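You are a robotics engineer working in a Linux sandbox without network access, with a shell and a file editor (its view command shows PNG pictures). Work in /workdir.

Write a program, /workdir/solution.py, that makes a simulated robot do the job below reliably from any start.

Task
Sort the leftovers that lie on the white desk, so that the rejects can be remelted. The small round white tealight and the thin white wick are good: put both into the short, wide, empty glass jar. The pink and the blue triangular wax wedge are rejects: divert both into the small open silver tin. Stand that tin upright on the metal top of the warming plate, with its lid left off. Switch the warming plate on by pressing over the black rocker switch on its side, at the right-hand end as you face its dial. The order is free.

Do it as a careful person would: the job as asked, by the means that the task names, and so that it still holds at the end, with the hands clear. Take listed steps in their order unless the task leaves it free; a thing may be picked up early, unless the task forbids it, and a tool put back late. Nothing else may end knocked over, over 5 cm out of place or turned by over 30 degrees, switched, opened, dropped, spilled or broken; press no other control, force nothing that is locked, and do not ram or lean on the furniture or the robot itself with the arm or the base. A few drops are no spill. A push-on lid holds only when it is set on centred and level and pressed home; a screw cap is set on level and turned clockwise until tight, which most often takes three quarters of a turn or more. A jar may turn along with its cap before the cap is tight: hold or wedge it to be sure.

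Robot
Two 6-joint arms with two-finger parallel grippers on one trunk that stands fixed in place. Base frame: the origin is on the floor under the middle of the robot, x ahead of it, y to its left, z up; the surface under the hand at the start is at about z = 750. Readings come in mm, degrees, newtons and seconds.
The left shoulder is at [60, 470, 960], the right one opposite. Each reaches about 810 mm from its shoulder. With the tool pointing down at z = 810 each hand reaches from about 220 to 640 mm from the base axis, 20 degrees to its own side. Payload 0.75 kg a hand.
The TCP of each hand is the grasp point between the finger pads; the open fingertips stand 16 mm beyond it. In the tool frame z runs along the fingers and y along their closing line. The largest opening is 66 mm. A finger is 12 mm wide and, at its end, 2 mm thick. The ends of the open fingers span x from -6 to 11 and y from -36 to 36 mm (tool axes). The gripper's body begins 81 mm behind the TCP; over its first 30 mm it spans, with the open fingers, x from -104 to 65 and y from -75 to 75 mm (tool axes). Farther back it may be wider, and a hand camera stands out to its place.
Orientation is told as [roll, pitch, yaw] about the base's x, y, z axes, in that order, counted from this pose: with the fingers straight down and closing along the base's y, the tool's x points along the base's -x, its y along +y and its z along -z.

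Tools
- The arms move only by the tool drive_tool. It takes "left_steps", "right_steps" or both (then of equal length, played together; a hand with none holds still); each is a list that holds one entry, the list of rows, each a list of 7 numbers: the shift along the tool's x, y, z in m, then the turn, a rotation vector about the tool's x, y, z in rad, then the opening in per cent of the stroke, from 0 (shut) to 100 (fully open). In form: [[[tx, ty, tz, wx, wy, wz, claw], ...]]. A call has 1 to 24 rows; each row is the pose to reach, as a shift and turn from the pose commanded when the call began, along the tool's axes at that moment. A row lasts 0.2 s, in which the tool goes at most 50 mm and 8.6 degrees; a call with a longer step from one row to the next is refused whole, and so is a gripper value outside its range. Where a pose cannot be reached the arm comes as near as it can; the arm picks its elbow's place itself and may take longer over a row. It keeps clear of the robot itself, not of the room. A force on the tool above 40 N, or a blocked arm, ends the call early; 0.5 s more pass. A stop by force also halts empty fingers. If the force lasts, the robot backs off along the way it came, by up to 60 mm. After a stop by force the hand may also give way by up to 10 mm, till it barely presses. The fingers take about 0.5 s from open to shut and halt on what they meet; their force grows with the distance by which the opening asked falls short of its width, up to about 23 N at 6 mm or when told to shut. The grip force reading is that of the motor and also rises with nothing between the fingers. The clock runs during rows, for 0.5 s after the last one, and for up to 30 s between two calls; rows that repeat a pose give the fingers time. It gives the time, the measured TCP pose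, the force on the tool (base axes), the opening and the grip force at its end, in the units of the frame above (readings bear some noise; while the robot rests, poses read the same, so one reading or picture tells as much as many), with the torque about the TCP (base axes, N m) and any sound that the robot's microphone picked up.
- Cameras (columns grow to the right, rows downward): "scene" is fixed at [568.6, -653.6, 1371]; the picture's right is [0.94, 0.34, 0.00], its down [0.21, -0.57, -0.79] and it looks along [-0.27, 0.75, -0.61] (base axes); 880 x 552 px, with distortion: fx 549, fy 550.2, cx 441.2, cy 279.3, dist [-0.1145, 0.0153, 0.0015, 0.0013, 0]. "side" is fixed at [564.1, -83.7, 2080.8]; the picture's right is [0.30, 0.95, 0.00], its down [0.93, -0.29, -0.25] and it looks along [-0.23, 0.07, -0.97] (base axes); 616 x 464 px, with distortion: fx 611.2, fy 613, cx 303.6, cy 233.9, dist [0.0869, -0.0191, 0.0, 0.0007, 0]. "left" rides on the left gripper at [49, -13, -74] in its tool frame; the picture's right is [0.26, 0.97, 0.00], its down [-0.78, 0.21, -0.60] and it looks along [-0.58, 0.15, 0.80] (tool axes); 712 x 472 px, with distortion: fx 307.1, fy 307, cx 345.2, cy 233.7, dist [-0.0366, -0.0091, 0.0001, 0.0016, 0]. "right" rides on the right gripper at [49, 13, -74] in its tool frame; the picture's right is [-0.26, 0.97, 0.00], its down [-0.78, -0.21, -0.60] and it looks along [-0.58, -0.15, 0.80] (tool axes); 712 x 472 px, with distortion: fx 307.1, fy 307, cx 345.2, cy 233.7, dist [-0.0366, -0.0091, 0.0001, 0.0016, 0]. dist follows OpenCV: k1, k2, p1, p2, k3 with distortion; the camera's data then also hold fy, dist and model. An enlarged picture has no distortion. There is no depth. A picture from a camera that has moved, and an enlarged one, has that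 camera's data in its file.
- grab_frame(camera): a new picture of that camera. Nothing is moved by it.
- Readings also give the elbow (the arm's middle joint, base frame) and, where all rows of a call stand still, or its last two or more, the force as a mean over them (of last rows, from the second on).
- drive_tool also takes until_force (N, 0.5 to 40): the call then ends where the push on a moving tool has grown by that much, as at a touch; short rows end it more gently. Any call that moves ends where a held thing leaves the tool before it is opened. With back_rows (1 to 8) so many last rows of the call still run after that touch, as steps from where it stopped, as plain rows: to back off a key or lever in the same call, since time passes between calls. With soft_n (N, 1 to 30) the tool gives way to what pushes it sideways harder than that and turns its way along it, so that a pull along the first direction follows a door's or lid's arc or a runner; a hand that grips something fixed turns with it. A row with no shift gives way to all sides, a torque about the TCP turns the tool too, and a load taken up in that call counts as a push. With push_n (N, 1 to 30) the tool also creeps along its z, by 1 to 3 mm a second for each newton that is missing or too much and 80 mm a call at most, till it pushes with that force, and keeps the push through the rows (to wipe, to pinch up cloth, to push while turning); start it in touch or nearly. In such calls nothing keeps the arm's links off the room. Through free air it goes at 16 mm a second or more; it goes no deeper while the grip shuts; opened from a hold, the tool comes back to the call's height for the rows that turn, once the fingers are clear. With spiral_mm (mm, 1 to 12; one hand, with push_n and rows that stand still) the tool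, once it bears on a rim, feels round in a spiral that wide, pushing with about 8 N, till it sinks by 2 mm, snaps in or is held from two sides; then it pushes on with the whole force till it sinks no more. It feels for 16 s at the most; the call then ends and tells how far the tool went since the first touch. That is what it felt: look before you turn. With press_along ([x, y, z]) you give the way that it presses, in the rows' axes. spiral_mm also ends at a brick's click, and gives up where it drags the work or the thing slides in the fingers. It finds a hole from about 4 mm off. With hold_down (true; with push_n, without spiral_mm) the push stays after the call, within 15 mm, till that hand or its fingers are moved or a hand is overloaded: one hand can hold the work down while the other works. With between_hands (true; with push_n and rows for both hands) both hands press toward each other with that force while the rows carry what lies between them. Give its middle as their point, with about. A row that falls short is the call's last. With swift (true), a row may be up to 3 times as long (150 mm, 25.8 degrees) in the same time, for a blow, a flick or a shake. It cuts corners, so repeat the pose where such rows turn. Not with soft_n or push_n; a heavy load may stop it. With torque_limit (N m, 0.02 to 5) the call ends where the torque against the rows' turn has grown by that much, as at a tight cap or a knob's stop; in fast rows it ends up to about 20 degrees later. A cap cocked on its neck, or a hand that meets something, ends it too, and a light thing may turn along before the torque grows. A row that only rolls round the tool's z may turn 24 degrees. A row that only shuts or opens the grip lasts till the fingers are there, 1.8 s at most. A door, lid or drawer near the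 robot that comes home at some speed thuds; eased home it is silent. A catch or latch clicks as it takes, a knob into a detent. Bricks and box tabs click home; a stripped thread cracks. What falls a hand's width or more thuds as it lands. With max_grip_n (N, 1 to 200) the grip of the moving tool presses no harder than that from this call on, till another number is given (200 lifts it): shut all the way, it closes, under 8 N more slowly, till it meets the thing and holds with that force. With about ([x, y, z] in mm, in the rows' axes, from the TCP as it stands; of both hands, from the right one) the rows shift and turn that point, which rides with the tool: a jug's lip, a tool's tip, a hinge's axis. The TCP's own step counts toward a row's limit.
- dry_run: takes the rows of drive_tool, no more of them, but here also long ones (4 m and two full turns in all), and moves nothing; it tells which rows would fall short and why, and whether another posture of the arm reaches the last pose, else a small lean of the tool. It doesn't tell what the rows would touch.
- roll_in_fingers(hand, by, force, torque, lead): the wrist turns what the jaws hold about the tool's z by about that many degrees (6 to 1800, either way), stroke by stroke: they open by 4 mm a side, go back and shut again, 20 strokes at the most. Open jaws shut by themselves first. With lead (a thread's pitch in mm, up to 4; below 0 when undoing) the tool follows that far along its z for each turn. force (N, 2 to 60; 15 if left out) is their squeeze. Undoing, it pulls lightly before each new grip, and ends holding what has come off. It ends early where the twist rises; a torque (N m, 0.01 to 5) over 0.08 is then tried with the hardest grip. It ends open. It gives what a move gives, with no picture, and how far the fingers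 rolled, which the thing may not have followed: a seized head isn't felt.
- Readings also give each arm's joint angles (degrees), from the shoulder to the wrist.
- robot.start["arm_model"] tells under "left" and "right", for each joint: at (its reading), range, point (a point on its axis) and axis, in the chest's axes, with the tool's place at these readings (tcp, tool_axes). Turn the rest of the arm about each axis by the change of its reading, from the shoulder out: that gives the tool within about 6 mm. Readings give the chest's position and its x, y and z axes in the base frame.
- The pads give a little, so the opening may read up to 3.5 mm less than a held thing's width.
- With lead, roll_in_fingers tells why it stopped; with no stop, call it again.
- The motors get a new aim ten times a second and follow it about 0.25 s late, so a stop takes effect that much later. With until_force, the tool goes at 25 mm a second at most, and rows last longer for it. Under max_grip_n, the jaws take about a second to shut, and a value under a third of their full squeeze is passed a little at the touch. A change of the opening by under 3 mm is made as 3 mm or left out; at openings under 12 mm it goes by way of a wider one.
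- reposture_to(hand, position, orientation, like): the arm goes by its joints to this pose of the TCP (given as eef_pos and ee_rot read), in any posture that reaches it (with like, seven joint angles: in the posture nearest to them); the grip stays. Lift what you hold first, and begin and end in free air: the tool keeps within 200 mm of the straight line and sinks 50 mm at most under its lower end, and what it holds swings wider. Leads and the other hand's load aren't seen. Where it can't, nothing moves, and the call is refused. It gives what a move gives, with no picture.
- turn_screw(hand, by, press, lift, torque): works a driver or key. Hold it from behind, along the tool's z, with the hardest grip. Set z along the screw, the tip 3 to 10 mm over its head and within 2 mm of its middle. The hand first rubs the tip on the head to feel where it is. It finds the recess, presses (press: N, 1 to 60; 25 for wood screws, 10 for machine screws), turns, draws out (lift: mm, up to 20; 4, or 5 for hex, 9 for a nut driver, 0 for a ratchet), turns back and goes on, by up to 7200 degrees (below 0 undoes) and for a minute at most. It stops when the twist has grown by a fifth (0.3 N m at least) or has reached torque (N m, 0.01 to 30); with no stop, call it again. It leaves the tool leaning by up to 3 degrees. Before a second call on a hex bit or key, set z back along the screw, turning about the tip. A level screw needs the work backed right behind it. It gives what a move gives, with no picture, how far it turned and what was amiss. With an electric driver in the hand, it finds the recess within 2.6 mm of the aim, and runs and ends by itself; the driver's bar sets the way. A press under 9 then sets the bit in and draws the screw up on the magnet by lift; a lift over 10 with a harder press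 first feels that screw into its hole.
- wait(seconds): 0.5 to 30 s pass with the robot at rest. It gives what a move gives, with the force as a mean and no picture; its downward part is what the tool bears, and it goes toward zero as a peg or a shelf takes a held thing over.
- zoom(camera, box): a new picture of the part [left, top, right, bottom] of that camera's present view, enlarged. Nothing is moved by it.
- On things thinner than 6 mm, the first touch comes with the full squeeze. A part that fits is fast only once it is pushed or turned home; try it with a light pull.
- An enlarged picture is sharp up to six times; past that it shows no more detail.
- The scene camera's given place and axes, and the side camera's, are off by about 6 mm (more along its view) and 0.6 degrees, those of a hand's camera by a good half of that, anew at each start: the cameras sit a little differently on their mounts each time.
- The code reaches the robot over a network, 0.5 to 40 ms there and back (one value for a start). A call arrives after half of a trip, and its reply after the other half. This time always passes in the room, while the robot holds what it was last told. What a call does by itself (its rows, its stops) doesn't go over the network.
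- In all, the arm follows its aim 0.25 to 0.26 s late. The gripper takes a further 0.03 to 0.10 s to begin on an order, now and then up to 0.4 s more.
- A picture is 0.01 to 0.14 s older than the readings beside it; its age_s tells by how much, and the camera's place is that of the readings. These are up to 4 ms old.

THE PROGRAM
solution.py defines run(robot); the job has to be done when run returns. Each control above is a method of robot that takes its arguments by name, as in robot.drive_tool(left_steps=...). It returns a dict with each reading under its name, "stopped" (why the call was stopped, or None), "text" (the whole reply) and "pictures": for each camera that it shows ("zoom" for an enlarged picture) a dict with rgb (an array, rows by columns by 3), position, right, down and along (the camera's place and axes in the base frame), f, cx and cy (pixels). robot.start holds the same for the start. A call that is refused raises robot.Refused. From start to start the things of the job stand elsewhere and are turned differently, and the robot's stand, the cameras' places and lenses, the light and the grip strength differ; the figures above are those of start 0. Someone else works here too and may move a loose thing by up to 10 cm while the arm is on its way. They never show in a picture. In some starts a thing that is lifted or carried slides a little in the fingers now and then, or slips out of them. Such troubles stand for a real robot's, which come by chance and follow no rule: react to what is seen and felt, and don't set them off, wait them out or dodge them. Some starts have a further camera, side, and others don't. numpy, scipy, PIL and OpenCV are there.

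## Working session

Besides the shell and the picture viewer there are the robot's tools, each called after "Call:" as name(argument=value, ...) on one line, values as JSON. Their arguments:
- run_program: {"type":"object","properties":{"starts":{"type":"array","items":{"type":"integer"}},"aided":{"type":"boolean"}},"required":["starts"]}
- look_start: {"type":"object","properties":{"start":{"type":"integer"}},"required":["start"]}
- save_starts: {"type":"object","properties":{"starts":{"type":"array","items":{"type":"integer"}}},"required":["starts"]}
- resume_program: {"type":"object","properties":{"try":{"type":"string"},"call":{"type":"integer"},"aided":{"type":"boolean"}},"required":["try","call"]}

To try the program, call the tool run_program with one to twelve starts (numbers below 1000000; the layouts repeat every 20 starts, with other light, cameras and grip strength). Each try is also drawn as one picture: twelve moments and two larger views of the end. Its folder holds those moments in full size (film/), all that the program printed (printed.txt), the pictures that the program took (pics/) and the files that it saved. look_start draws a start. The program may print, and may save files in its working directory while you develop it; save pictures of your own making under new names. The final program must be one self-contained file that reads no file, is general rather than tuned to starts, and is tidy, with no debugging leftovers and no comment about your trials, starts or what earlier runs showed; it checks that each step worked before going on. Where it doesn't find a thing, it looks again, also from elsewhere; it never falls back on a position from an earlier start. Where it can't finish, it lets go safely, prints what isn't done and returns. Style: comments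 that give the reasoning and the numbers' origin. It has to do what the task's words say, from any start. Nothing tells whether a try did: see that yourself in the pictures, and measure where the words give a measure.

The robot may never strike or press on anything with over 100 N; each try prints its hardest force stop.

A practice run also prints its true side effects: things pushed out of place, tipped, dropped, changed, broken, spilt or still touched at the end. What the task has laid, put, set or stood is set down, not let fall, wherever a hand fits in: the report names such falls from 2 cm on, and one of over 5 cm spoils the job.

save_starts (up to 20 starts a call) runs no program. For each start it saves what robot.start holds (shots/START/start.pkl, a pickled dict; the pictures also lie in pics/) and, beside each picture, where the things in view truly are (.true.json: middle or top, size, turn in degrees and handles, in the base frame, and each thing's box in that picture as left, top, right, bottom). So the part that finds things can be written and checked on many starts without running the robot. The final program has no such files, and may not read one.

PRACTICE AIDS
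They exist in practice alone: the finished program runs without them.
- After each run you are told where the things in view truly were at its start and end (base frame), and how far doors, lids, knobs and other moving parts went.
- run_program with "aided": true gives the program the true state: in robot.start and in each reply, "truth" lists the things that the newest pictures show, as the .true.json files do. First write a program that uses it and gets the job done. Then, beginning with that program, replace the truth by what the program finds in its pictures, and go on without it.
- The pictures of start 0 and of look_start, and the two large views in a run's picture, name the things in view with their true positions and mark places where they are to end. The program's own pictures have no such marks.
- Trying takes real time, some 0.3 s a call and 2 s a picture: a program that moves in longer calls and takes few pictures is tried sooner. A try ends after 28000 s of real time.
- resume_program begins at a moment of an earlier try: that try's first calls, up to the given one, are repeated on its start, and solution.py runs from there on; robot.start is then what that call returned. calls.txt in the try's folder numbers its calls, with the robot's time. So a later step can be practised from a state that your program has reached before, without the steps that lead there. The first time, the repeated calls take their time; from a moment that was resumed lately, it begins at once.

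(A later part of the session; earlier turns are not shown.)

```bash
cd /workdir && ls && wc -l src/*.py && cat e_sw.py
```

```text
__pycache__
build.py
cal1.py
cal2.py
calls.py
data.py
dev.py
e_cal.py
e_common.py
e_dry.py
e_p1.py
e_p2.py
e_p3.py
e_set.py
e_spy.py
e_sw.py
e_truth.py
fing.py
fr1.py
geo.py
grid0.py
kin.py
kin0.py
lib.py
mont.py
pics
pnp0.py
runs
shots
sol_v1.py
solution.py
src
start0
sub.py
t_cal0.py
t_cal1.py
t_cal2.py
t_cal3.py
t_chk.py
t_hold.py
t_in.py
t_in2.py
t_lamp.py
t_m.py
t_ov.py
t_p.py
t_plan.py
t_press.py
t_prof.py
t_ring.py
t_spot.py
t_surv.py
t_sw.py
t_tip.py
t_v.py
tab.py
  156 src/a_geom.py
   97 src/c_view.py
   90 src/d_room.py
  262 src/e_arm.py
  249 src/f_calib.py
  295 src/g_find.py
  199 src/h_plan.py
  478 src/i_job.py
 1826 total
exec(open('/workdir/e_spy.py').read())
def main(robot):
    j=Job(robot);j.survey=lambda *a:None;j.prepare();arm=j.arms[1]
    tip=np.vstack([finger_section(0,0,s) for s in(-1,1)])
    sl=arm.slide
    def slide(goal,*a,**k):
        sl(goal,*a,**k);P=j.plate.local(arm.pose.place(tip))-ROCKER;G=j.plate.local(goal.place(tip))-ROCKER
        v=arm.look();keep('press',v,arm);sh=_ps(v,j.plate)
        tr('goal',G[G[:,0].argmin()],'is',P[P[:,0].argmin()],'F',arm.force@j.plate.R,'q',arm.q,'panel',None if sh is None else sh@j.plate.R)
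    arm.slide=slide
    a,p=j.plan_press();tr('err',arm.errors,'z',p.R[:,2]@j.plate.R)
    with j.reporting('sw'): j.switch_on()
_run=main
```

```bash
cd /workdir && cat src/i_job.py
```

```text
# ------------------------------------------------------------------------------------------
# Keeping track of the desk
# ------------------------------------------------------------------------------------------

GOES_INTO = {"tealight": "jar", "wick": "jar", "pink wedge": "tin", "blue wedge": "tin"}
AREA = np.array([[185.0, -440.0], [690.0, 440.0]])      # the part of the desk that is searched
TILES = [(300, -280), (300, 0), (300, 280), (540, -260), (540, -20)]     # the fixed cameras' parts of it
# Where each hand looks down at it: x, y and the lean toward +x. Each sees a strip across the desk.
OVERVIEWS = {"left": [(240, 260, -5), (390, 260, 0), (400, 30, 12), (240, 30, -3)],
             "right": [(240, -250, -5), (400, -250, 0), (560, -230, 18), (300, -40, 3)]}


def overview(arm, x, y, lean, distance=290.0):
    return backed(tips_at([x, y, DESK], rot_y(-lean) @ tool_axes(arm.chain.sign * 15)), distance)


def looking_down(arm, point, distance):
    """The steepest pose within reach from which a hand's camera sees a point, or None."""
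    for lean in (-8, 10, 25, 40):
        pose = backed(tips_at(point, tool_axes(bearing(point - arm.chain.shoulder), lean)), distance)
        if arm.joints_for(pose) is not None:
            return pose
    return None


def has_moved(name, before, after, distance):
    """Whether any point of a thing lies farther than so many mm apart in two places of it."""
    return np.linalg.norm(before.place(BODIES[name]) - after.place(BODIES[name]), axis=1).max() > distance


class Desk:
    """The arms, the cameras and what is known of the things before them."""

    def __init__(self, robot):
        self.robot = robot
        self.arms = [Arm(robot, side) for side in ("left", "right")]
        self.cameras = [FixedCamera(robot, name) for name in ("scene", "side") if name in robot.start["pictures"]]
        self.plate = None
        self.places = {}        # where things were last seen standing
        self.done = set()
        self.held = None        # (arm, name, grip)

    def prepare(self):
        for arm in self.arms:
            fits = [fit_mount(self.robot.start["pictures"][arm.side], arm.mount, arm.opening)]
            # Dark things behind the fingertips hide part of their outline; the desk does not.
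            for stop in OVERVIEWS[arm.side][::-1]:
                if fits[-1][1] < 0.93:
                    self.move(arm, overview(arm, *stop))
                    picture = self.robot.grab_frame(camera=arm.side)["pictures"][arm.side]
                    fits.append(fit_mount(picture, arm.mount, arm.opening))
            arm.mount, _ = max(fits, key=lambda fit: fit[1])
        self.plate = calibrate(self.arms, self.cameras)
        self.survey()

    def solids(self, without=None):
        solids = [PLANK] + (plate_solids(self.plate) if self.plate else [])
        solids += [solid_of(name, place) for name, place in self.places.items() if name != without]
        if "wick" in self.done and "jar" in self.places:
            solids.append(Drum(self.places["jar"].p, 55, 868.0))    # its end may stand out of the jar
        return solids

    def move(self, arm, pose, within=None):
        """Bring one arm somewhere while the other rests."""
        for other in self.arms:
            if other is not arm:
                self.rest(other)
        arm.travel(pose, self.solids(), 20 if len(arm.load) else 35, within)

    def rest(self, arm):
        if np.linalg.norm(arm.pose.p - arm.rest_pose().p) > 30:
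            arm.travel(arm.rest_pose(), self.solids(), 40)

    def survey(self, again=False):
        """Find all that is still to be handled; again, from nearer and from other places."""
        for arm in self.arms:
            self.rest(arm)
        views = [camera.look(circle(165, DESK, 8) + [x, y, 0], 1.0) for camera in self.cameras for x, y in TILES]
        for arm in self.arms:
            arm.claw = STROKE
            for x, y, lean in OVERVIEWS[arm.side]:
                pose = overview(arm, x + 50 * again, y + 70 * again * arm.chain.sign, lean + 8 * again, 290 - 40 * again)
                if arm.joints_for(pose) is not None:
                    self.move(arm, pose)
                    views.append(arm.look())
        self.places = {}
        for name in LEAST:
            if name not in GOES_INTO or name not in self.done:
                on_plate = [square(self.plate.p, 130, 1.0)] if name == "tin" else []
                place = find(name, views, Area(*AREA, solids=tuple(self.solids())), *on_plate)
                if place:
                    self.places[name] = place

    def seek(self, name):
        """Make sure that a thing's place is known."""
        for again in (False, True):
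            if name not in self.places and not self.held:
                self.survey(again)
        if name not in self.places:
            raise Failed(f"the {name} is not to be seen")

    def spot(self, arm, name):
        """Measure a thing's place with a hand's camera. Returns the view, or None if it has gone."""
        before, view = self.places.pop(name), arm.look()
        place = find(name, [view], square(before.p, 85), near=before)
        if place and apart(place.p, before.p) < (25 if name == "wick" else 12):
            self.places[name] = place
            return view
        if self.held:
            self.follow_up(arm, name, before.p)
        return None

    def follow_up(self, arm, name, last):
        """Look for a vessel round its last place, low enough for what is held to take no harm."""
        views = []
        for shift in ((0, 0, 0), (0, 80, 0), (70, 0, 0), (0, -80, 0), (-50, 0, 0)):
            pose = looking_down(arm, last + shift, 200 + 50 * (self.held[1] == "wick"))
            if pose:
                self.move(arm, pose)
                views.append(arm.look())
        views += [camera.look(last + circle(165, 0, 8), 1.0) for camera in self.cameras]
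        place = find(name, views, square(last, 160, 1.0, self.solids() if last[2] == DESK else ()))
        if place:
            self.places[name] = place

    def has_arrived(self, name):
        """Look from above whether a thing is in its vessel, or the tin on the plate's metal top."""
        vessel = GOES_INTO.get(name, name)
        for _ in range(3):
            self.seek(vessel)
            rim = self.places[vessel].p + UP * VESSELS[vessel].rim
            arms = sorted(self.arms, key=lambda arm: apart(arm.pose.p, rim))
            arm = next((arm for arm in arms if looking_down(arm, rim, 80)), None)
            if arm is None:
                raise Failed(f"no hand can look into the {vessel}")
            arm.claw = STROKE
            self.move(arm, looking_down(arm, rim, 80))
            view = self.spot(arm, vessel)
            if view and name == "tin":
                # The top is 200 by 104 mm and the tin's foot 72 mm across.
                return bool(np.all(np.abs(self.plate.local(self.places[name].p)) < [64, 16, 1]))
            if view:
                return lies_inside(name, view, self.places[vessel].p)
        raise Failed(f"the {vessel} was not where the hand looked for it")


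# ------------------------------------------------------------------------------------------
# The job
# ------------------------------------------------------------------------------------------

HOVER = 65.0        # from this far back along the tool the camera sees a thing whole, above the fingers
HIGH_HOVER = 100.0  # and from this far its neighbours too
# The steps in their order, each with what should be done before it. The wick would be in the
# tealight's way, and the plate stays cold while hands work over it.
STEPS = {"tealight": (), "wick": ("tealight",), "pink wedge": (), "blue wedge": (),
         "tin": ("pink wedge", "blue wedge"), "switch": ("tin",)}


def lookout(release, rim, name):
    """The pose from which the loaded hand checks the vessel."""
    return backed(tips_at(rim, release.R), 115 if name == "wick" else HOVER)


class Job(Desk):
    """Plans and carries out the steps."""

    def target(self, name):
        """The point that a thing's releases are counted from."""
        if name == "tin":
            return self.plate.p
        return self.places[GOES_INTO[name]].p + UP * VESSELS[GOES_INTO[name]].rim

    def plan_release(self, arm, name, grip, spot=None):
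        """The best release at the thing's goal or, given a spot, on the desk there; and its cost."""
        target, vessel = (self.target(name), GOES_INTO.get(name)) if spot is None else (spot, None)
        options = releases_into(name, grip, VESSELS[vessel]) if vessel else releases_level(grip)
        points = gripper_points(grip.opening)
        solids = [solid for solid in self.solids(vessel) if not (isinstance(solid, Drum) and apart(solid.centre, target) < 1)]

        def extra(release):
            pose = release.tool.moved(target)
            poses = [pose, pose.moved(45 * UP)] + ([lookout(pose, target, name)] if vessel else [])
            return strain(arm, poses, points, solids)

        return cheapest(options, extra)

    def plan_grip(self, arm, name, spot):
        """The arm's best grip on a thing that is then to go to its goal or the spot; and its cost."""
        place, solids, onward = self.places[name], self.solids(name), {}

        def extra(grip):
            pose = place.then(grip.tool)
            poses = [pose, pose.moved(-4 * UP), backed(pose, 30), backed(pose, HIGH_HOVER), pose.moved(40 * UP)]
            cost = strain(arm, poses, gripper_points(grip.opening), solids)
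            # Grips that hold the thing alike are released alike.
            alike = tuple(np.round(grip.tool.local(np.zeros(3)) / 4)) + (grip.lean,)
            if cost < np.inf and alike not in onward:
                onward[alike] = self.plan_release(arm, name, grip, spot)[1]
            return cost + onward.get(alike, np.inf)

        return cheapest(grips(name), extra)

    def plan(self, name):
        """The arm and the grip for a thing, and a spot on the desk if it must be gripped anew there."""
        for spot in [None] + self.free_spots(name):
            (grip, _), arm = min(((self.plan_grip(arm, name, spot), arm) for arm in self.arms),
                                 key=lambda option: option[0][1])
            if grip:
                return arm, grip, spot
        raise Failed(f"no hand fits round the {name} where it lies")

    def free_spots(self, name):
        """A few bare places on the desk, the most open and those that both arms reach first."""
        solids, need = self.solids(name), np.hypot(*BODIES[name].T[:2]).max() + 15
        spots = [np.array([x, y, DESK]) for x in range(250, 471, 20) for y in range(-260, 261, 20)]
        room = [clearance(spot, solids, need + 45) for spot in spots]
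        chosen = []
        for spot, gap in sorted(zip(spots, room), key=lambda pair: 0.2 * apart(pair[0], [300, 0]) - pair[1]):
            if gap > need and len(chosen) < 4 and all(apart(spot, other) > 70 for other in chosen):
                chosen.append(spot)
        return chosen

    def plan_press(self):
        """The arm that reaches the switch, and its pose when it just touches the rocker."""
        arm, points = self.arms[1], gripper_points(0.0)
        behind_tips = points[points[:, 2] < TIP[2] - 14]

        def extra(press):
            pose = self.plate.then(press.tool)
            poses = [pose, backed(pose, HOVER), pose.moved(-6 * self.plate.R[:, 0]), pose.moved(24 * self.plate.R[:, 0])]
            return strain(arm, poses, behind_tips, self.solids())

        press, _ = cheapest(presses(), extra)
        if press is None:
            raise Failed("the right hand cannot reach the switch")
        return arm, self.plate.then(press.tool)

    def approach(self, name):
        """Bring a hand over a thing, making sure from afar and from close by that it is still there."""
        def confirmed(leeway):
            planned = self.places[name]
            return (self.spot(arm, name) and not has_moved(name, planned, self.places[name], leeway)
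                    and arm.joints_for(self.places[name].then(grip.tool).moved(-4 * UP), 4) is not None)

        for _ in range(5):
            self.seek(name)
            self.seek(GOES_INTO.get(name, name))
            arm, grip, spot = self.plan(name)
            arm.claw = grip.opening
            self.move(arm, backed(self.places[name].then(grip.tool), HIGH_HOVER))
            if confirmed(8):
                hover = arm.pose
                arm.slide(backed(self.places[name].then(grip.tool), 22))
                if confirmed(5):
                    return arm, grip, spot
                arm.slide(hover)
        raise Failed(f"the {name} was not where the hand looked for it")

    def pick(self, name):
        """Take a thing and lift it. Returns the spot to set it down at, if not at its goal."""
        arm, grip, spot = self.approach(name)
        pose = self.places.pop(name).then(grip.tool)
        if name in ("tealight", "tin"):
            arm.slide(pose, 8, within=1.5)
        else:
            arm.touch(pose)
            # Tilted fingers would leave the desk as they shut, so these keep pressing on it.
            if abs(pose.R[2, 1]) < 0.1:
                arm.ease()
        self.hold(arm, name, grip)
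        arm.grip(0)
        self.check_width()
        arm.slide(pose.moved(35 * UP), 8)
        self.measure_hold()
        return spot

    def hold(self, arm, name, grip):
        self.held, arm.load = (arm, name, grip), grip.tool.local(BODIES[name])

    def let_go(self, opening):
        arm = self.held[0]
        self.held, arm.load = None, NO_LOAD
        arm.grip(opening)

    def check_width(self):
        arm, name, grip = self.held
        # The pads give, so the opening reads less than the thing; shut on nothing it reads zero.
        if not max(grip.width - 7, 0.5) < arm.opening < grip.width + 4:
            raise Failed(f"the fingers are {arm.opening:.1f} mm apart on the {name}, not {grip.width:.0f}")

    def measure_hold(self):
        """A wedge passes the tin's neck with little to spare, so see how it lies in the fingers."""
        arm, name, grip = self.held
        self.check_width()
        if "wedge" in name:
            arm.load = NO_LOAD
            view = arm.look().within(arm.pose.then(grip.tool.inverse()))
            place = find(name, [view], square(np.zeros(3), 70, 1.0))
            if place and not has_moved(name, ORIGIN, place, 20):
                grip = grip._replace(tool=place.inverse().then(grip.tool))
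            self.hold(arm, name, grip)

    def over_vessel(self):
        """Carry the held thing to just over its vessel; returns the pose to let it go at."""
        vessel = GOES_INTO[self.held[1]]
        for _ in range(6):
            self.seek(vessel)
            arm, name, grip = self.held
            release, _ = self.plan_release(arm, name, grip)
            if release is None:
                raise Failed(f"the {arm.side} hand cannot bring the {name} to the {vessel}")
            planned, rim = self.places[vessel], self.target(name)
            self.move(arm, lookout(release.tool.moved(rim), rim, name))
            self.measure_hold()
            if (not self.spot(arm, vessel) or has_moved(vessel, planned, self.places[vessel], 6)
                    or has_moved(name, grip.tool.inverse(), self.held[2].tool.inverse(), 3)):
                continue
            measured, rim = self.places[vessel], self.target(name)
            pose = release.tool.moved(rim)
            arm.travel(pose.moved(UP * (rim[2] + 12 - pose.place(arm.points())[:, 2].min())),
                       self.solids(), 15, within=1.2)
            # From here the load hides half of the rim, and the leaning hand with the wick all of
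            # it. So this look only tells that the vessel is still there.
            if name == "wick" or self.spot(arm, vessel):
                self.places[vessel] = measured
                return pose
        raise Failed(f"the {vessel} was not where the hand looked for it")

    def put_in(self):
        pose = self.over_vessel()
        arm, name, _ = self.held
        self.check_width()
        if name == "wick":
            # With its tab at the far wall, beside the tealight, it lies lowest across the jar.
            # It goes there once it is through the mouth and before it can touch the tealight.
            tab, tips = pose.place([arm.load[0], TIP])
            way = unit(at_height(tab - tips, 0))
            arm.slide(pose.moved(20 * UP), 7)
            pose = pose.moved(way * np.clip(25 - (tab - self.places["jar"].p) @ way, 0, 30))
            arm.slide(pose.moved(20 * UP), 7)
        arm.slide(pose.moved(UP), 7)
        width = arm.opening
        self.let_go(width + 1.5 + LET_GO[name][0])
        if name == "wick":
            arm.slide(backed(arm.pose, 30), 8)
        else:
            # Fingers that have opened against the rim would lift the vessel, so they shut a
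            # little before they rise. If they cannot, the thing is still between them.
            arm.grip(width - 12)
            if arm.opening > width - 6:
                arm.slide(arm.pose.moved(5 * UP))
                arm.grip(width + 8)
                arm.grip(width - 12)
        arm.slide(arm.pose.moved(45 * UP), 10)

    def set_down(self, spot=None):
        """Stand the held thing on the plate, or on the desk at the spot."""
        arm, name, grip = self.held
        release, _ = self.plan_release(arm, name, grip, spot)
        if release is None:
            raise Failed(f"the {arm.side} hand cannot set the {name} down")
        pose = release.tool.moved(self.target(name) if spot is None else spot)
        self.move(arm, pose.moved(22 * UP))
        self.check_width()
        arm.touch(pose)
        arm.ease()
        self.let_go(grip.opening)
        self.places[name] = Pose(at_height(arm.pose.then(grip.tool.inverse()).p, self.target(name)[2] if spot is None else DESK),
                                 pose.R @ grip.tool.R.T)
        arm.slide(arm.pose.moved(30 * UP), 8)

    def deliver(self, name):
        for _ in range(3):
            if name not in self.places:
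                self.survey()
            # A thing that slipped over its vessel may have fallen into it.
            if name not in self.places and name in GOES_INTO and self.has_arrived(name):
                return
            spot = self.pick(name)
            if spot is None and name in GOES_INTO:
                self.put_in()
            else:
                self.set_down(spot)
            if spot is None and self.has_arrived(name):
                return
        raise Failed(f"the {name} is not seen at its goal")

    def switch_on(self):
        arm, pose = self.plan_press()
        inward = -self.plate.R[:, 0]
        arm.claw = 0.0
        for distance in (HOVER, HIGH_HOVER):
            self.move(arm, backed(pose, distance))
            shift = panel_shift(arm.look(), self.plate)
            if shift is not None:
                break
        else:
            raise Failed("the switch's panel is not to be seen")
        pose = aim = pose.moved(shift)
        # A run-up sets every joint moving the way that it goes on in the press.
        arm.slide(pose.moved(-24 * inward), 10)
        arm.slide(pose.moved(-7 * inward), 6)
        arm.heard = ""
        # The rocker snaps over when the arm is held back by about 5 mm, a few newtons.
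        for depth in range(-5, 14, 2):
            miss = pose.p - arm.pose.p
            if "click" in arm.heard or miss @ inward + depth - 2 > 9:
                break
            aim = aim.moved(0.5 * np.clip(miss - inward * (miss @ inward), -2, 2))
            arm.slide(aim.moved(depth * inward), onward=True)
        # Its lower half now stands out, and the tips dip as the joints turn back: so away and up.
        arm.slide(pose.moved(7 * UP - 15 * inward), 8)
        arm.slide(backed(pose, HOVER))
        lamp = self.plate.then(LAMP)
        self.move(arm, vantage(arm, lamp.p, *VANTAGES[0]))
        if not lamp_is_lit(arm.look(lamp.place(circle(50, 0, 8))), self.plate):
            raise Failed("the POWER lamp is not lit")

    def recover(self):
        """After a mishap: stand a thing that is still held on the desk, and lift the hands clear."""
        if self.held:
            arm, name, grip = self.held
            arm.feel()
            if arm.opening > 0.5 and arm.pose.place(arm.load)[:, 2].min() > DESK + 12:
                with self.reporting(f"setting the {name} down again"):
                    arm.slide(arm.pose.moved(15 * UP))
                    spots = [spot for spot in self.free_spots(name) if self.plan_release(arm, name, grip, spot)[0]]
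                    self.set_down(spots[0] if spots else at_height(arm.pose.p, DESK))
            if self.held:
                self.let_go(grip.opening)
        for arm in self.arms:
            if arm.pose.p[2] < 960:
                with self.reporting(f"lifting the {arm.side} hand"):
                    arm.slide(backed(arm.pose, 25), 8)
                    arm.slide(arm.pose.moved(30 * UP))

    @contextlib.contextmanager
    def reporting(self, step):
        """Print why a step failed, and go on."""
        try:
            yield
        except (Failed, self.robot.Refused) as trouble:
            print(f"{step}: {trouble}")

    def attempt(self, step):
        for _ in range(3):
            with self.reporting(step):
                self.switch_on() if step == "switch" else self.deliver(step)
                self.done.add(step)
                return
            with self.reporting("recovering"):
                self.recover()

    def work(self):
        """Go through the steps in rounds. In the last, a step no longer waits for others."""
        for last_round in (False, False, True):
            todo = [step for step in STEPS if step not in self.done]
            for step in todo:
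                if last_round or self.done.issuperset(STEPS[step]):
                    self.attempt(step)
            # The tin has stood unwatched since it was set down.
            if todo and "tin" in self.done:
                with self.reporting("tin"):
                    if not self.has_arrived("tin"):
                        self.done.remove("tin")


def run(robot):
    job = Job(robot)
    with job.reporting("getting ready"):
        job.prepare()
        job.work()
    for arm in job.arms:
        with job.reporting("clearing the hands"):
            job.rest(arm)
    left = [step for step in STEPS if step not in job.done]
    print("Not done: " + ", ".join(left) if left else "All done.")
```

```bash
cd /workdir && cat src/h_plan.py src/e_arm.py
```

```text
# ------------------------------------------------------------------------------------------
# Choosing how to take a thing and how to let it go
# ------------------------------------------------------------------------------------------

# Points on each thing, in its own frame.
BODIES = {
    "tealight": np.vstack([circle(19, 0), circle(19, 16)]),
    "wick": np.vstack([np.linspace(WICK_TAB, WICK_END, 23), WICK_TAB + circle(7, 0, 8)[:, ::-1]]),
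    "pink wedge": np.vstack([at_height(WEDGE, 0), at_height(WEDGE, 6)]),
    "blue wedge": np.vstack([at_height(WEDGE, 0), at_height(WEDGE, 6)]),
    "tin": np.vstack([circle(36, 0), circle(36, 38), circle(32, 50)]),
    "jar": np.vstack([circle(40, 0), circle(40, 88)]),
    "lid": np.vstack([circle(36, 0), circle(36, 11)]),
}


class Vessel(NamedTuple):
    inner: float        # the radius at which the fingers meet the mouth
    rim: float          # above its foot
    depth: float        # how far below the rim a thing may be held, over what already lies in there


VESSELS = {"jar": Vessel(34.5, 88.0, 62.0), "tin": Vessel(28.6, 50.0, 33.0)}
# How much wider than a thing the fingers open to let it go, and the room left beside them then.
LET_GO = {"tealight": (3.0, 0.0), "wick": (9.0, 3.0), "pink wedge": (5.0, 1.2), "blue wedge": (5.0, 1.2)}


def solid_of(name, place):
    body = BODIES[name]
    top = place.p[2] + body[:, 2].max()
    if name == "wick":
        return Slab(place, (-56, 56), (-5, 5), top)
    return Drum(place.p, np.hypot(*body.T[:2]).max(), top)


def tool_axes(yaw, lean=0.0, tilt=0.0):
    """The fingers close square to the heading yaw and point lean degrees from down toward it.

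    A tilt about that heading makes one finger lower than the other.
    """
    return rot_z(yaw) @ rot_x(tilt) @ TOOL_DOWN @ rot_y(-lean)


def tips_at(point, axes):
    return Pose(np.asarray(point, float) - axes @ TIP, axes)


def backed(pose, distance):
    return pose.moved(-distance * pose.R[:, 2])


class Grip(NamedTuple):
    tool: Pose          # in the thing's frame
    lean: float
    width: float        # of the thing between the fingers
    opening: float      # of the fingers on the way there
    cost: float


LEANS = (0, 10, -10, 20, -20, 28, 36, 44)


def grips(name):
    """All the ways to take a thing. A lean costs something but lets an arm reach farther."""
    def grip(x, y, z, yaw, lean, width, spare, cost=0.0, tilt=0.0):
        # Leaning or tilting lowers one corner of the tips; that corner is kept at z.
        axes = tool_axes(yaw, lean, tilt)
        drop = ((TIP - finger_section(0, width + spare, 1)) @ axes[2], (TIP - finger_section(0, width + spare, -1)) @ axes[2])
        cost += 0.3 * abs(lean) + 0.8 * abs(tilt) + 0.8 * (18 - spare)
        return Grip(tips_at([x, y, z + np.max(drop)], axes), lean, width, width + spare, cost)

    if name == "tealight":
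        # By its top 5 mm, so that it hangs as far as can be into the jar.
        return [grip(0, 0, 11 - abs(lean) / 10, yaw, lean, 38, spare)
                for yaw, lean, spare in itertools.product(range(0, 360, 15), LEANS, (18, 10))]
    if name == "tin":
        # Too wide for the fingers, so by the wall of its neck, one finger inside.
        return [grip(*(side * 31 * heading(yaw + 90))[:2], 39, yaw, lean, 2, 18)
                for yaw, lean, side in itertools.product(range(0, 360, 15), LEANS, (-1, 1))]
    if name == "wick":
        # Near the free end, the fingers pointing toward the tab: that is part of the turn
        # which brings the wick upright over the jar.
        # Close beside the plank the hand has to tilt away from it.
        return [grip(x, 0, 0.3, yaw, lean * sign, 2.5, 12 if tilt else 18,
                     0.4 * abs(lean - 25) - 0.3 * abs(lean) + 0.3 * abs(x - (14 if tilt else 28)), tilt)
                for x, lean, (yaw, sign), tilt in itertools.product(
                    (28, 40, 14, 0, -14), (35, 25, 15, 5, -5, -15, -25), ((180, 1), (0, -1)),
                    (0, 12, -12, 20, -20, 28, -28))]
    # A wedge: one finger flat on a side, the other on the corner opposite.
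    lines = [(0, 0, 0, 39, 0), (-2.1, -12.0, -69.5, 34.5, 6), (2.1, -12.0, 69.5, 34.5, 6)]
    return [grip(x, y, 0.3, yaw + flip + twist, lean, width, spare, cost + abs(twist) / 2)
            for (x, y, yaw, width, cost), flip, twist, lean, spare
            in itertools.product(lines, (0, 180), (0, -10, 10), LEANS, (18, 10))]


def strain(arm, poses, points, solids):
    """How awkward these tool poses are; infinite if one is out of reach or touches a solid."""
    q = arm.joints_for(poses[0])
    if q is None or any(arm.joints_for(pose) is None for pose in poses[1:]):
        return np.inf
    gap = clearance(np.array([pose.place(points) for pose in poses]), solids)
    if gap < 3 or poses[0].place(HAND_BODY)[:, 2].min() < DESK + 10:
        return np.inf
    return (0.5 * max(0, 58 - q[2]) + 0.3 * max(0, 30 - q[4]) + 0.05 * abs(q[3]) + 0.02 * abs(q[5])
            + 1.5 * max(0, 14 - gap))


def deepest(points, axes, vessel, margin):
    """Where the TCP is, from the middle of the rim, when these tool points are deepest in a vessel.

    The fingers are wedges and stop at the rim long before their tips are down.
    """
    shifts = np.arange(-70, 70.1, 2)[:, None] * unit(np.cross(axes[:, 1], UP))
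    turned = points @ axes.T
    outside = np.linalg.norm(turned[None, :, :2] + shifts[:, None, :2], axis=2) > vessel.inner - margin
    height = np.maximum(np.where(outside, 1 - turned[:, 2], -np.inf).max(axis=1),
                        -vessel.depth - turned[:, 2].min())
    best = np.nonzero(height < height.min() + 0.4)[0]
    best = best[len(best) // 2]
    return shifts[best] + UP * height[best]


class Release(NamedTuple):
    """A tool pose, counted from the middle of a vessel's rim or from where a thing is to stand."""
    tool: Pose
    cost: float


def fine_fingers(opening):
    return np.vstack([finger_section(up, opening, side) for up in range(0, 60) for side in (-1, 1)])


def releases_into(name, grip, vessel):
    """The ways to hold a thing so gripped low in a vessel. The lower it is, the less it falls."""
    load = grip.tool.local(BODIES[name])
    wider, margin = LET_GO[name]
    points = np.vstack([fine_fingers(grip.width + wider), HAND_BODY, load])
    if name == "wick":
        # Tab first and steep enough to go in: it is longer than the jar is wide.
        sign = np.sign(load[0, 0])
        leans = [(grip.lean + sign * steep, 0.5 * (70 - steep)) for steep in (70, 62, 55, 50)]
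    else:
        leans = [(lean, 0.6 * abs(lean - grip.lean)) for lean in LEANS if abs(lean - grip.lean) <= 20]
    out = []
    for lean, cost in leans:
        axes = tool_axes(0, lean)
        tool = Pose(deepest(points, axes, vessel, margin), axes)
        hang = tool.place(load)[:, 2]
        if abs(lean) <= 60 and hang.mean() < (-5 if name == "wick" else 0):
            low = hang.min() if name == "wick" else hang.mean()
            out.append(Release(tool, cost + 0.2 * abs(lean) + low))
    least = min((release.cost for release in out), default=0)
    return [Release(Pose(np.zeros(3), rot_z(yaw)).then(tool), cost - least)
            for (tool, cost), yaw in itertools.product(out, range(0, 360, 15))]


def releases_level(grip):
    """The ways to set a thing so gripped down as it stood: any turn about the upright."""
    return [Release(Pose(np.zeros(3), rot_z(yaw)).then(grip.tool), 0.0) for yaw in range(0, 360, 15)]


def cheapest(options, extra_cost):
    """The option with the least sum of its own cost and the extra one, and that sum."""
    best, least = None, np.inf
    for option in sorted(options, key=lambda option: option.cost):
        if option.cost >= least:
            break
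        total = option.cost + extra_cost(option)
        if total < least:
            best, least = option, total
    return best, least


# The rocker in the plate's frame: where its raised upper half is pressed.
ROCKER = np.array([161.5, 9.5, -51.0])


class Press(NamedTuple):
    tool: Pose          # in the plate's frame, just touching the rocker
    cost: float


def presses():
    """The ways to touch the rocker with a corner of the shut fingertips.

    Square to the plate's end is best, but the switch is at the limit of the right arm's reach,
    and pointing more along the arm makes it longer.
    """
    tip = np.vstack([finger_section(0, 0, side) for side in (-1, 1)])
    out = []
    for skew, lean in itertools.product((0, 10, 20, 30, 40, 50), (35, 45, 55, 62, 70)):
        axes = tool_axes(180 - skew, lean)
        corners = tip @ axes.T
        first = corners[corners[:, 0] < corners[:, 0].min() + 1].mean(axis=0)
        out.append(Press(Pose(ROCKER - first, axes), 0.25 * skew + 0.3 * abs(lean - 45)))
    return out


# ------------------------------------------------------------------------------------------
# One arm: true poses in, rows out
# ------------------------------------------------------------------------------------------

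NO_LOAD = np.zeros((0, 3))


class Stopped(Failed):
    """The robot ended a move early."""


class Arm:
    """Moves one arm by true tool poses.

    Three things lie between a command and the true pose. Each joint sags under the links'
    weight and sticks by a fixed angle short of its aim; both show in the readings and are
    added to the command beforehand. Each reading is also off by an angle that only a camera
    can tell; calibrate() finds those.
    """
    SAG = np.array([0, 0.17, 0.09, 1.0, 0.7, 0])             # degrees for each N m
    STICK = np.array([0.18, 1.05, 0.48, 0.16, 0.22, 0.22])   # degrees
    SPREAD = np.array([1.2, 0.5, 0.5, 3, 3, 3, 0.8, 0.8, 0.8, 0.4, 0.4, 0.4, 0.5, 0.5, 0.5])

    def __init__(self, robot, side):
        self.robot, self.side, self.chain = robot, side, Chain(side)
        self.errors = np.zeros(15)      # joint offsets, the tool's nudge, the shoulder's shift
        self.way = np.zeros(6)          # the way that each joint last moved
        self.claw = STROKE
        self.load = NO_LOAD             # points of what is held, in the tool frame
        self.guard = 8.0                # commands lie up to this far from the readings
        self.heard = ""
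        self.take(robot.start)
        self.command, self.unsure = self.told, True     # the commanded pose; whether it is a guess
        self.mount = self.told.inverse().then(given_pose(robot.start["pictures"][side]))

    def take(self, reply):
        angles = Rotation.from_euler("xyz", reply[self.side + "_ee_rot"], degrees=True)
        self.told = Pose(np.array(reply[self.side + "_eef_pos"], float), angles.as_matrix() @ TOOL_DOWN)
        # The pose is told more finely than the joint angles, so these are taken from it.
        coarse, fine = np.delete(reply[self.side + "_joint angles"], 2), self.chain.joints(self.told)
        self.q = fine if fine is not None and np.abs(fine - coarse).max() < 1 else coarse
        self.opening = float(reply[self.side + "_opening"])
        self.force = np.array(reply[self.side + "_contact_force"], float)
        self.heard += str(reply.get("text", ""))

    def pose_at(self, q, errors=None):
        errors = self.errors if errors is None else errors
        return self.chain.pose(q + errors[:6]).nudged(errors[6:12]).moved(errors[12:])

    def camera_at(self, q, errors):
        return self.pose_at(q, errors).then(self.mount)

    def solve(self, pose):
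        """The readings at which the tool truly has this pose, or None if the arm is too short."""
        nudge = ORIGIN.nudged(self.errors[6:12])
        q = self.chain.joints(pose.moved(-self.errors[12:]).then(nudge.inverse()))
        return None if q is None else q - self.errors[:6]

    def joints_for(self, pose, slack=0.0):
        """The same, but None also for a pose that strains a joint or is too near the plank."""
        q = self.solve(pose)
        if q is None or np.any((q < Chain.LOW - slack) | (q > Chain.HIGH + slack)):
            return None
        # The robot guards its plank as if the fingers were fully open, and goes by the command.
        near = pose.p[0] < 330 and pose.p[2] < 950
        if near and clearance(self.chain.pose(q).place(gripper_points(STROKE)), [PLANK]) < self.guard - slack / 2:
            return None
        return q

    @property
    def pose(self):
        return self.pose_at(self.q)

    def points(self, opening=None):
        return np.vstack([gripper_points(self.opening if opening is None else opening), self.load])

    def aim(self, q):
        """The command that leaves the joints at q when they arrive by self.way."""
        return self.chain.pose(q - self.SAG * self.chain.weight_torques(q) + self.STICK * self.way)

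    def find_command(self):
        """Rows count from the commanded pose. At the start and after a stop that is unknown,
        and a reposture to the place where the tool already is makes it known."""
        self.way = np.zeros(6)
        pose = self.aim(self.q)
        angles = Rotation.from_matrix(pose.R @ TOOL_DOWN).as_euler("xyz", degrees=True)
        like = np.insert(self.q, 2, 0.0)
        self.take(self.robot.reposture_to(hand=self.side, position=pose.p.tolist(),
                                          orientation=angles.tolist(), like=like.tolist()))
        self.command, self.unsure = pose, False

    def drive(self, poses, **options):
        """Send commanded poses, cut into rows and calls of the lengths that drive_tool takes."""
        steps = []
        for pose in poses:
            last = steps[-1] if steps else self.command
            shift, turn = pose.p - last.p, to_rotvec(last.R.T @ pose.R)
            count = int(max(np.linalg.norm(shift) / 48, np.linalg.norm(turn) / 8.3)) + 1
            steps += [Pose(last.p + shift * k / count, last.R @ from_rotvec(turn * k / count))
                      for k in range(1, count + 1)]
        for first in range(0, len(steps), 24):
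            part, back = steps[first:first + 24], self.command.inverse()
            rows = [[*(step.p / 1000).tolist(), *np.radians(to_rotvec(step.R)).tolist(),
                     float(100 * self.claw / STROKE)] for step in map(back.then, part)]
            reply = self.robot.drive_tool(**{self.side + "_steps": [rows]}, **options)
            self.take(reply)
            self.command = part[-1]
            short = "out of reach" in reply["text"]
            if reply["stopped"] or short:
                # The robot now holds about the pose that it reads; travel() makes that exact.
                self.command, self.way, self.unsure = self.told, np.zeros(6), True
                self.guard += 3 * ("body" in reply["text"])
                raise Stopped(f"the {self.side} arm stopped: {reply['stopped'] or 'out of reach'}")

    def follow(self, path, onward=False, **options):
        """Go through these joint readings, one to a row; onward, the way the joints last went."""
        poses, play = [], self.q.copy()
        for q in path:
            # A joint counts as turning back once it is asked back by more than its noise.
            moving = (np.abs(q - play) > 0.04) & (not onward)
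            self.way = np.where(moving, np.sign(q - play), self.way)
            play = np.where(moving, q, play)
            poses.append(self.aim(q))
        self.drive(poses, **options)

    def line(self, start, goal, step, slack=6.0):
        """Joint readings along a straight line, step mm to a row, or None if out of reach.

        The tool turns as it would if the joints went straight from end to end, which never
        leads the wrist through the end of its range.
        """
        first, last = self.solve(start), self.joints_for(goal, slack)
        if first is None or last is None:
            return None
        count = int(max(np.linalg.norm(goal.p - start.p) / step, np.abs(last - first).max() / 6.5)) + 1
        keep = np.linalg.norm(to_rotvec(start.R.T @ goal.R)) < 20 and abs(last[5] - first[5]) < 90
        path = []
        for share in np.arange(1, count + 1) / count:
            axes = (start.R @ from_rotvec(share * to_rotvec(start.R.T @ goal.R)) if keep
                    else self.pose_at(first + share * (last - first)).R)
            path.append(self.joints_for(Pose(start.p + share * (goal.p - start.p), axes), slack + 6))
        return None if any(q is None for q in path) else path

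    def slide(self, goal, step=12.0, within=None, **options):
        """Go straight to a pose; with within, correct until the readings are that near (mm)."""
        path = self.line(self.pose, goal, step)
        if path is None:
            raise Failed(f"the {self.side} arm cannot reach {goal.p.round()}")
        self.follow(path + path[-1:], **options)
        if within:
            self.settle(goal, within)

    def settle(self, goal, within):
        """Correct the tool's place with the three big joints; the wrist's only jump about."""
        asked, stick, turned = self.chain.joints(self.command), self.STICK, np.zeros(6, bool)
        for _ in range(4):
            miss = goal.p - self.pose.p
            if np.linalg.norm(miss) < within:
                return
            effect = np.column_stack([self.pose_at(self.q + turn).p - self.pose.p for turn in np.eye(6)[:3]])
            short = np.append(np.linalg.solve(effect, miss), np.zeros(3))
            moving = np.abs(short) > 0.07
            way = np.where(moving, np.sign(short), self.way)
            # A joint that overshot on turning back sticks less than was allowed for.
            stick = np.where(turned & (way != self.way), np.maximum(stick - np.abs(short) / 2, 0), stick)
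            asked = asked + 0.9 * short * moving + stick * (way - self.way)
            turned, self.way = way != self.way, way
            self.drive([self.chain.pose(asked)] * 2)

    def touch(self, pose):
        """Lower the tool to about this pose, till something stops it.

        The arm gives 1 to 2 N for each mm that it is held back, so steps of 2 mm are gentle.
        """
        self.slide(pose.moved(6 * UP), 8, within=1.5)
        self.slide(pose.moved(3 * UP))
        force, lag = self.force[2], self.pose.p[2] - pose.p[2] - 3
        for depth in range(0, 9, 2):
            if depth > 4 and self.joints_for(pose.moved(-depth * UP), 6) is None:
                break
            self.slide(pose.moved(-depth * UP), onward=True)
            held_back = self.pose.p[2] - pose.p[2] + depth - min(lag, 1)
            if held_back > 3 or (held_back > 1 and self.force[2] - force > 3.5):
                break

    def route(self, goal, solids, step, start=None):
        """Up, across and down to a pose, no higher than it takes to clear the solids."""
        start, points = start or self.pose, self.points()
        ends = min(clearance(end.place(points), solids) for end in (start, goal))
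        low = min(start.p[2], goal.p[2])
        for height in low + np.array([0, 15, 30, 45, 60, 80, 100, 125, 150, 180, 220, 260]):
            stops = [start] + [end.moved(UP * max(0, height - end.p[2])) for end in (start, goal)] + [goal]
            legs = [self.line(a, b, step) for a, b in zip(stops, stops[1:])
                    if a is stops[1] or np.linalg.norm(a.p - b.p) > 1]
            if any(leg is None for leg in legs):
                continue
            across = legs[int(height - start.p[2] > 1)]
            swept = np.array([self.pose_at(q).place(points) for q in across])
            # The jar may have been moved unseen, so all but the shortest ways pass above its rim.
            floor = DESK if np.linalg.norm(swept - swept[0], axis=2).max() < 30 else DESK + 82
            if min(clearance(swept, solids), swept[..., 2].min() - floor) >= min(18.0, max(ends - 1, 8.0)):
                return [q for leg in legs for q in leg]
        return None

    def travel(self, goal, solids, step=30.0, within=None):
        if self.unsure:
            self.find_command()
        path = self.route(goal, solids, step)
        if path is None:
            # From one stretched pose to another the way leads back in, over the arm's own side.
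            via = self.rest_pose(reach=380, swing=25)
            legs = self.route(via, solids, step), self.route(goal, solids, step, via)
            if None in legs:
                raise Failed(f"no clear way for the {self.side} arm to {goal.p.round()}")
            path = legs[0] + legs[1]
        self.follow(path + path[-1:])
        if within:
            self.settle(goal, within)

    def rest_pose(self, reach=270.0, swing=0.0):
        """High in front of its own shoulder, where the hand is out of everybody's way."""
        angle = self.chain.sign * swing
        return Pose(at_height(self.chain.shoulder + reach * heading(angle), 1030), rot_z(angle) @ TOOL_DOWN)

    def grip(self, opening, **options):
        self.claw = float(np.clip(opening, 0, STROKE))
        self.drive([self.command] * 3, **options)

    def ease(self):
        """Stop pressing: aim at the pose that the tool has."""
        self.way = np.zeros(6)
        self.drive([self.aim(self.q)])

    def feel(self):
        self.take(self.robot.wait(seconds=0.5))

    def look(self, points=None, margin=1.25):
        """A picture from the hand's camera, enlarged round the points if some are given."""
        view = take_view(self.robot, self.side, self.pose.then(self.mount), points, margin)
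        for side, (low, high) in itertools.product((-1, 1), ((0, 30), (30, 62))):
            corners = [finger_section(up, self.opening, side) for up in (low, high)]
            view.hide(self.pose.place(np.vstack(corners)), view.focal[0] / 55)
        if len(self.load):
            view.hide(self.pose.place(self.load), view.focal[0] / 30)
        return view


def take_view(robot, camera, pose, points=None, margin=1.25):
    """A new picture of a camera whose true pose is known, enlarged round the points if given."""
    if points is not None:
        whole = View(robot.start["pictures"][camera], pose)
        size = np.array(whole.grey.shape[::-1], float)
        uv = whole.project(points).reshape(-1, 2)
        # Past six times an enlargement shows no more.
        box = size * np.clip((np.ptp(uv, axis=0) * margin / size).max(), 1 / 6, 1)
        corner = np.clip((uv.min(axis=0) + uv.max(axis=0) - box) / 2, 0, size - box)
        if box[0] < 0.8 * size[0]:
            reply = robot.zoom(camera=camera, box=[int(v) for v in (*corner, *(corner + box))])
            return View(reply["pictures"]["zoom"], pose)
    return View(robot.grab_frame(camera=camera)["pictures"][camera], pose)
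```

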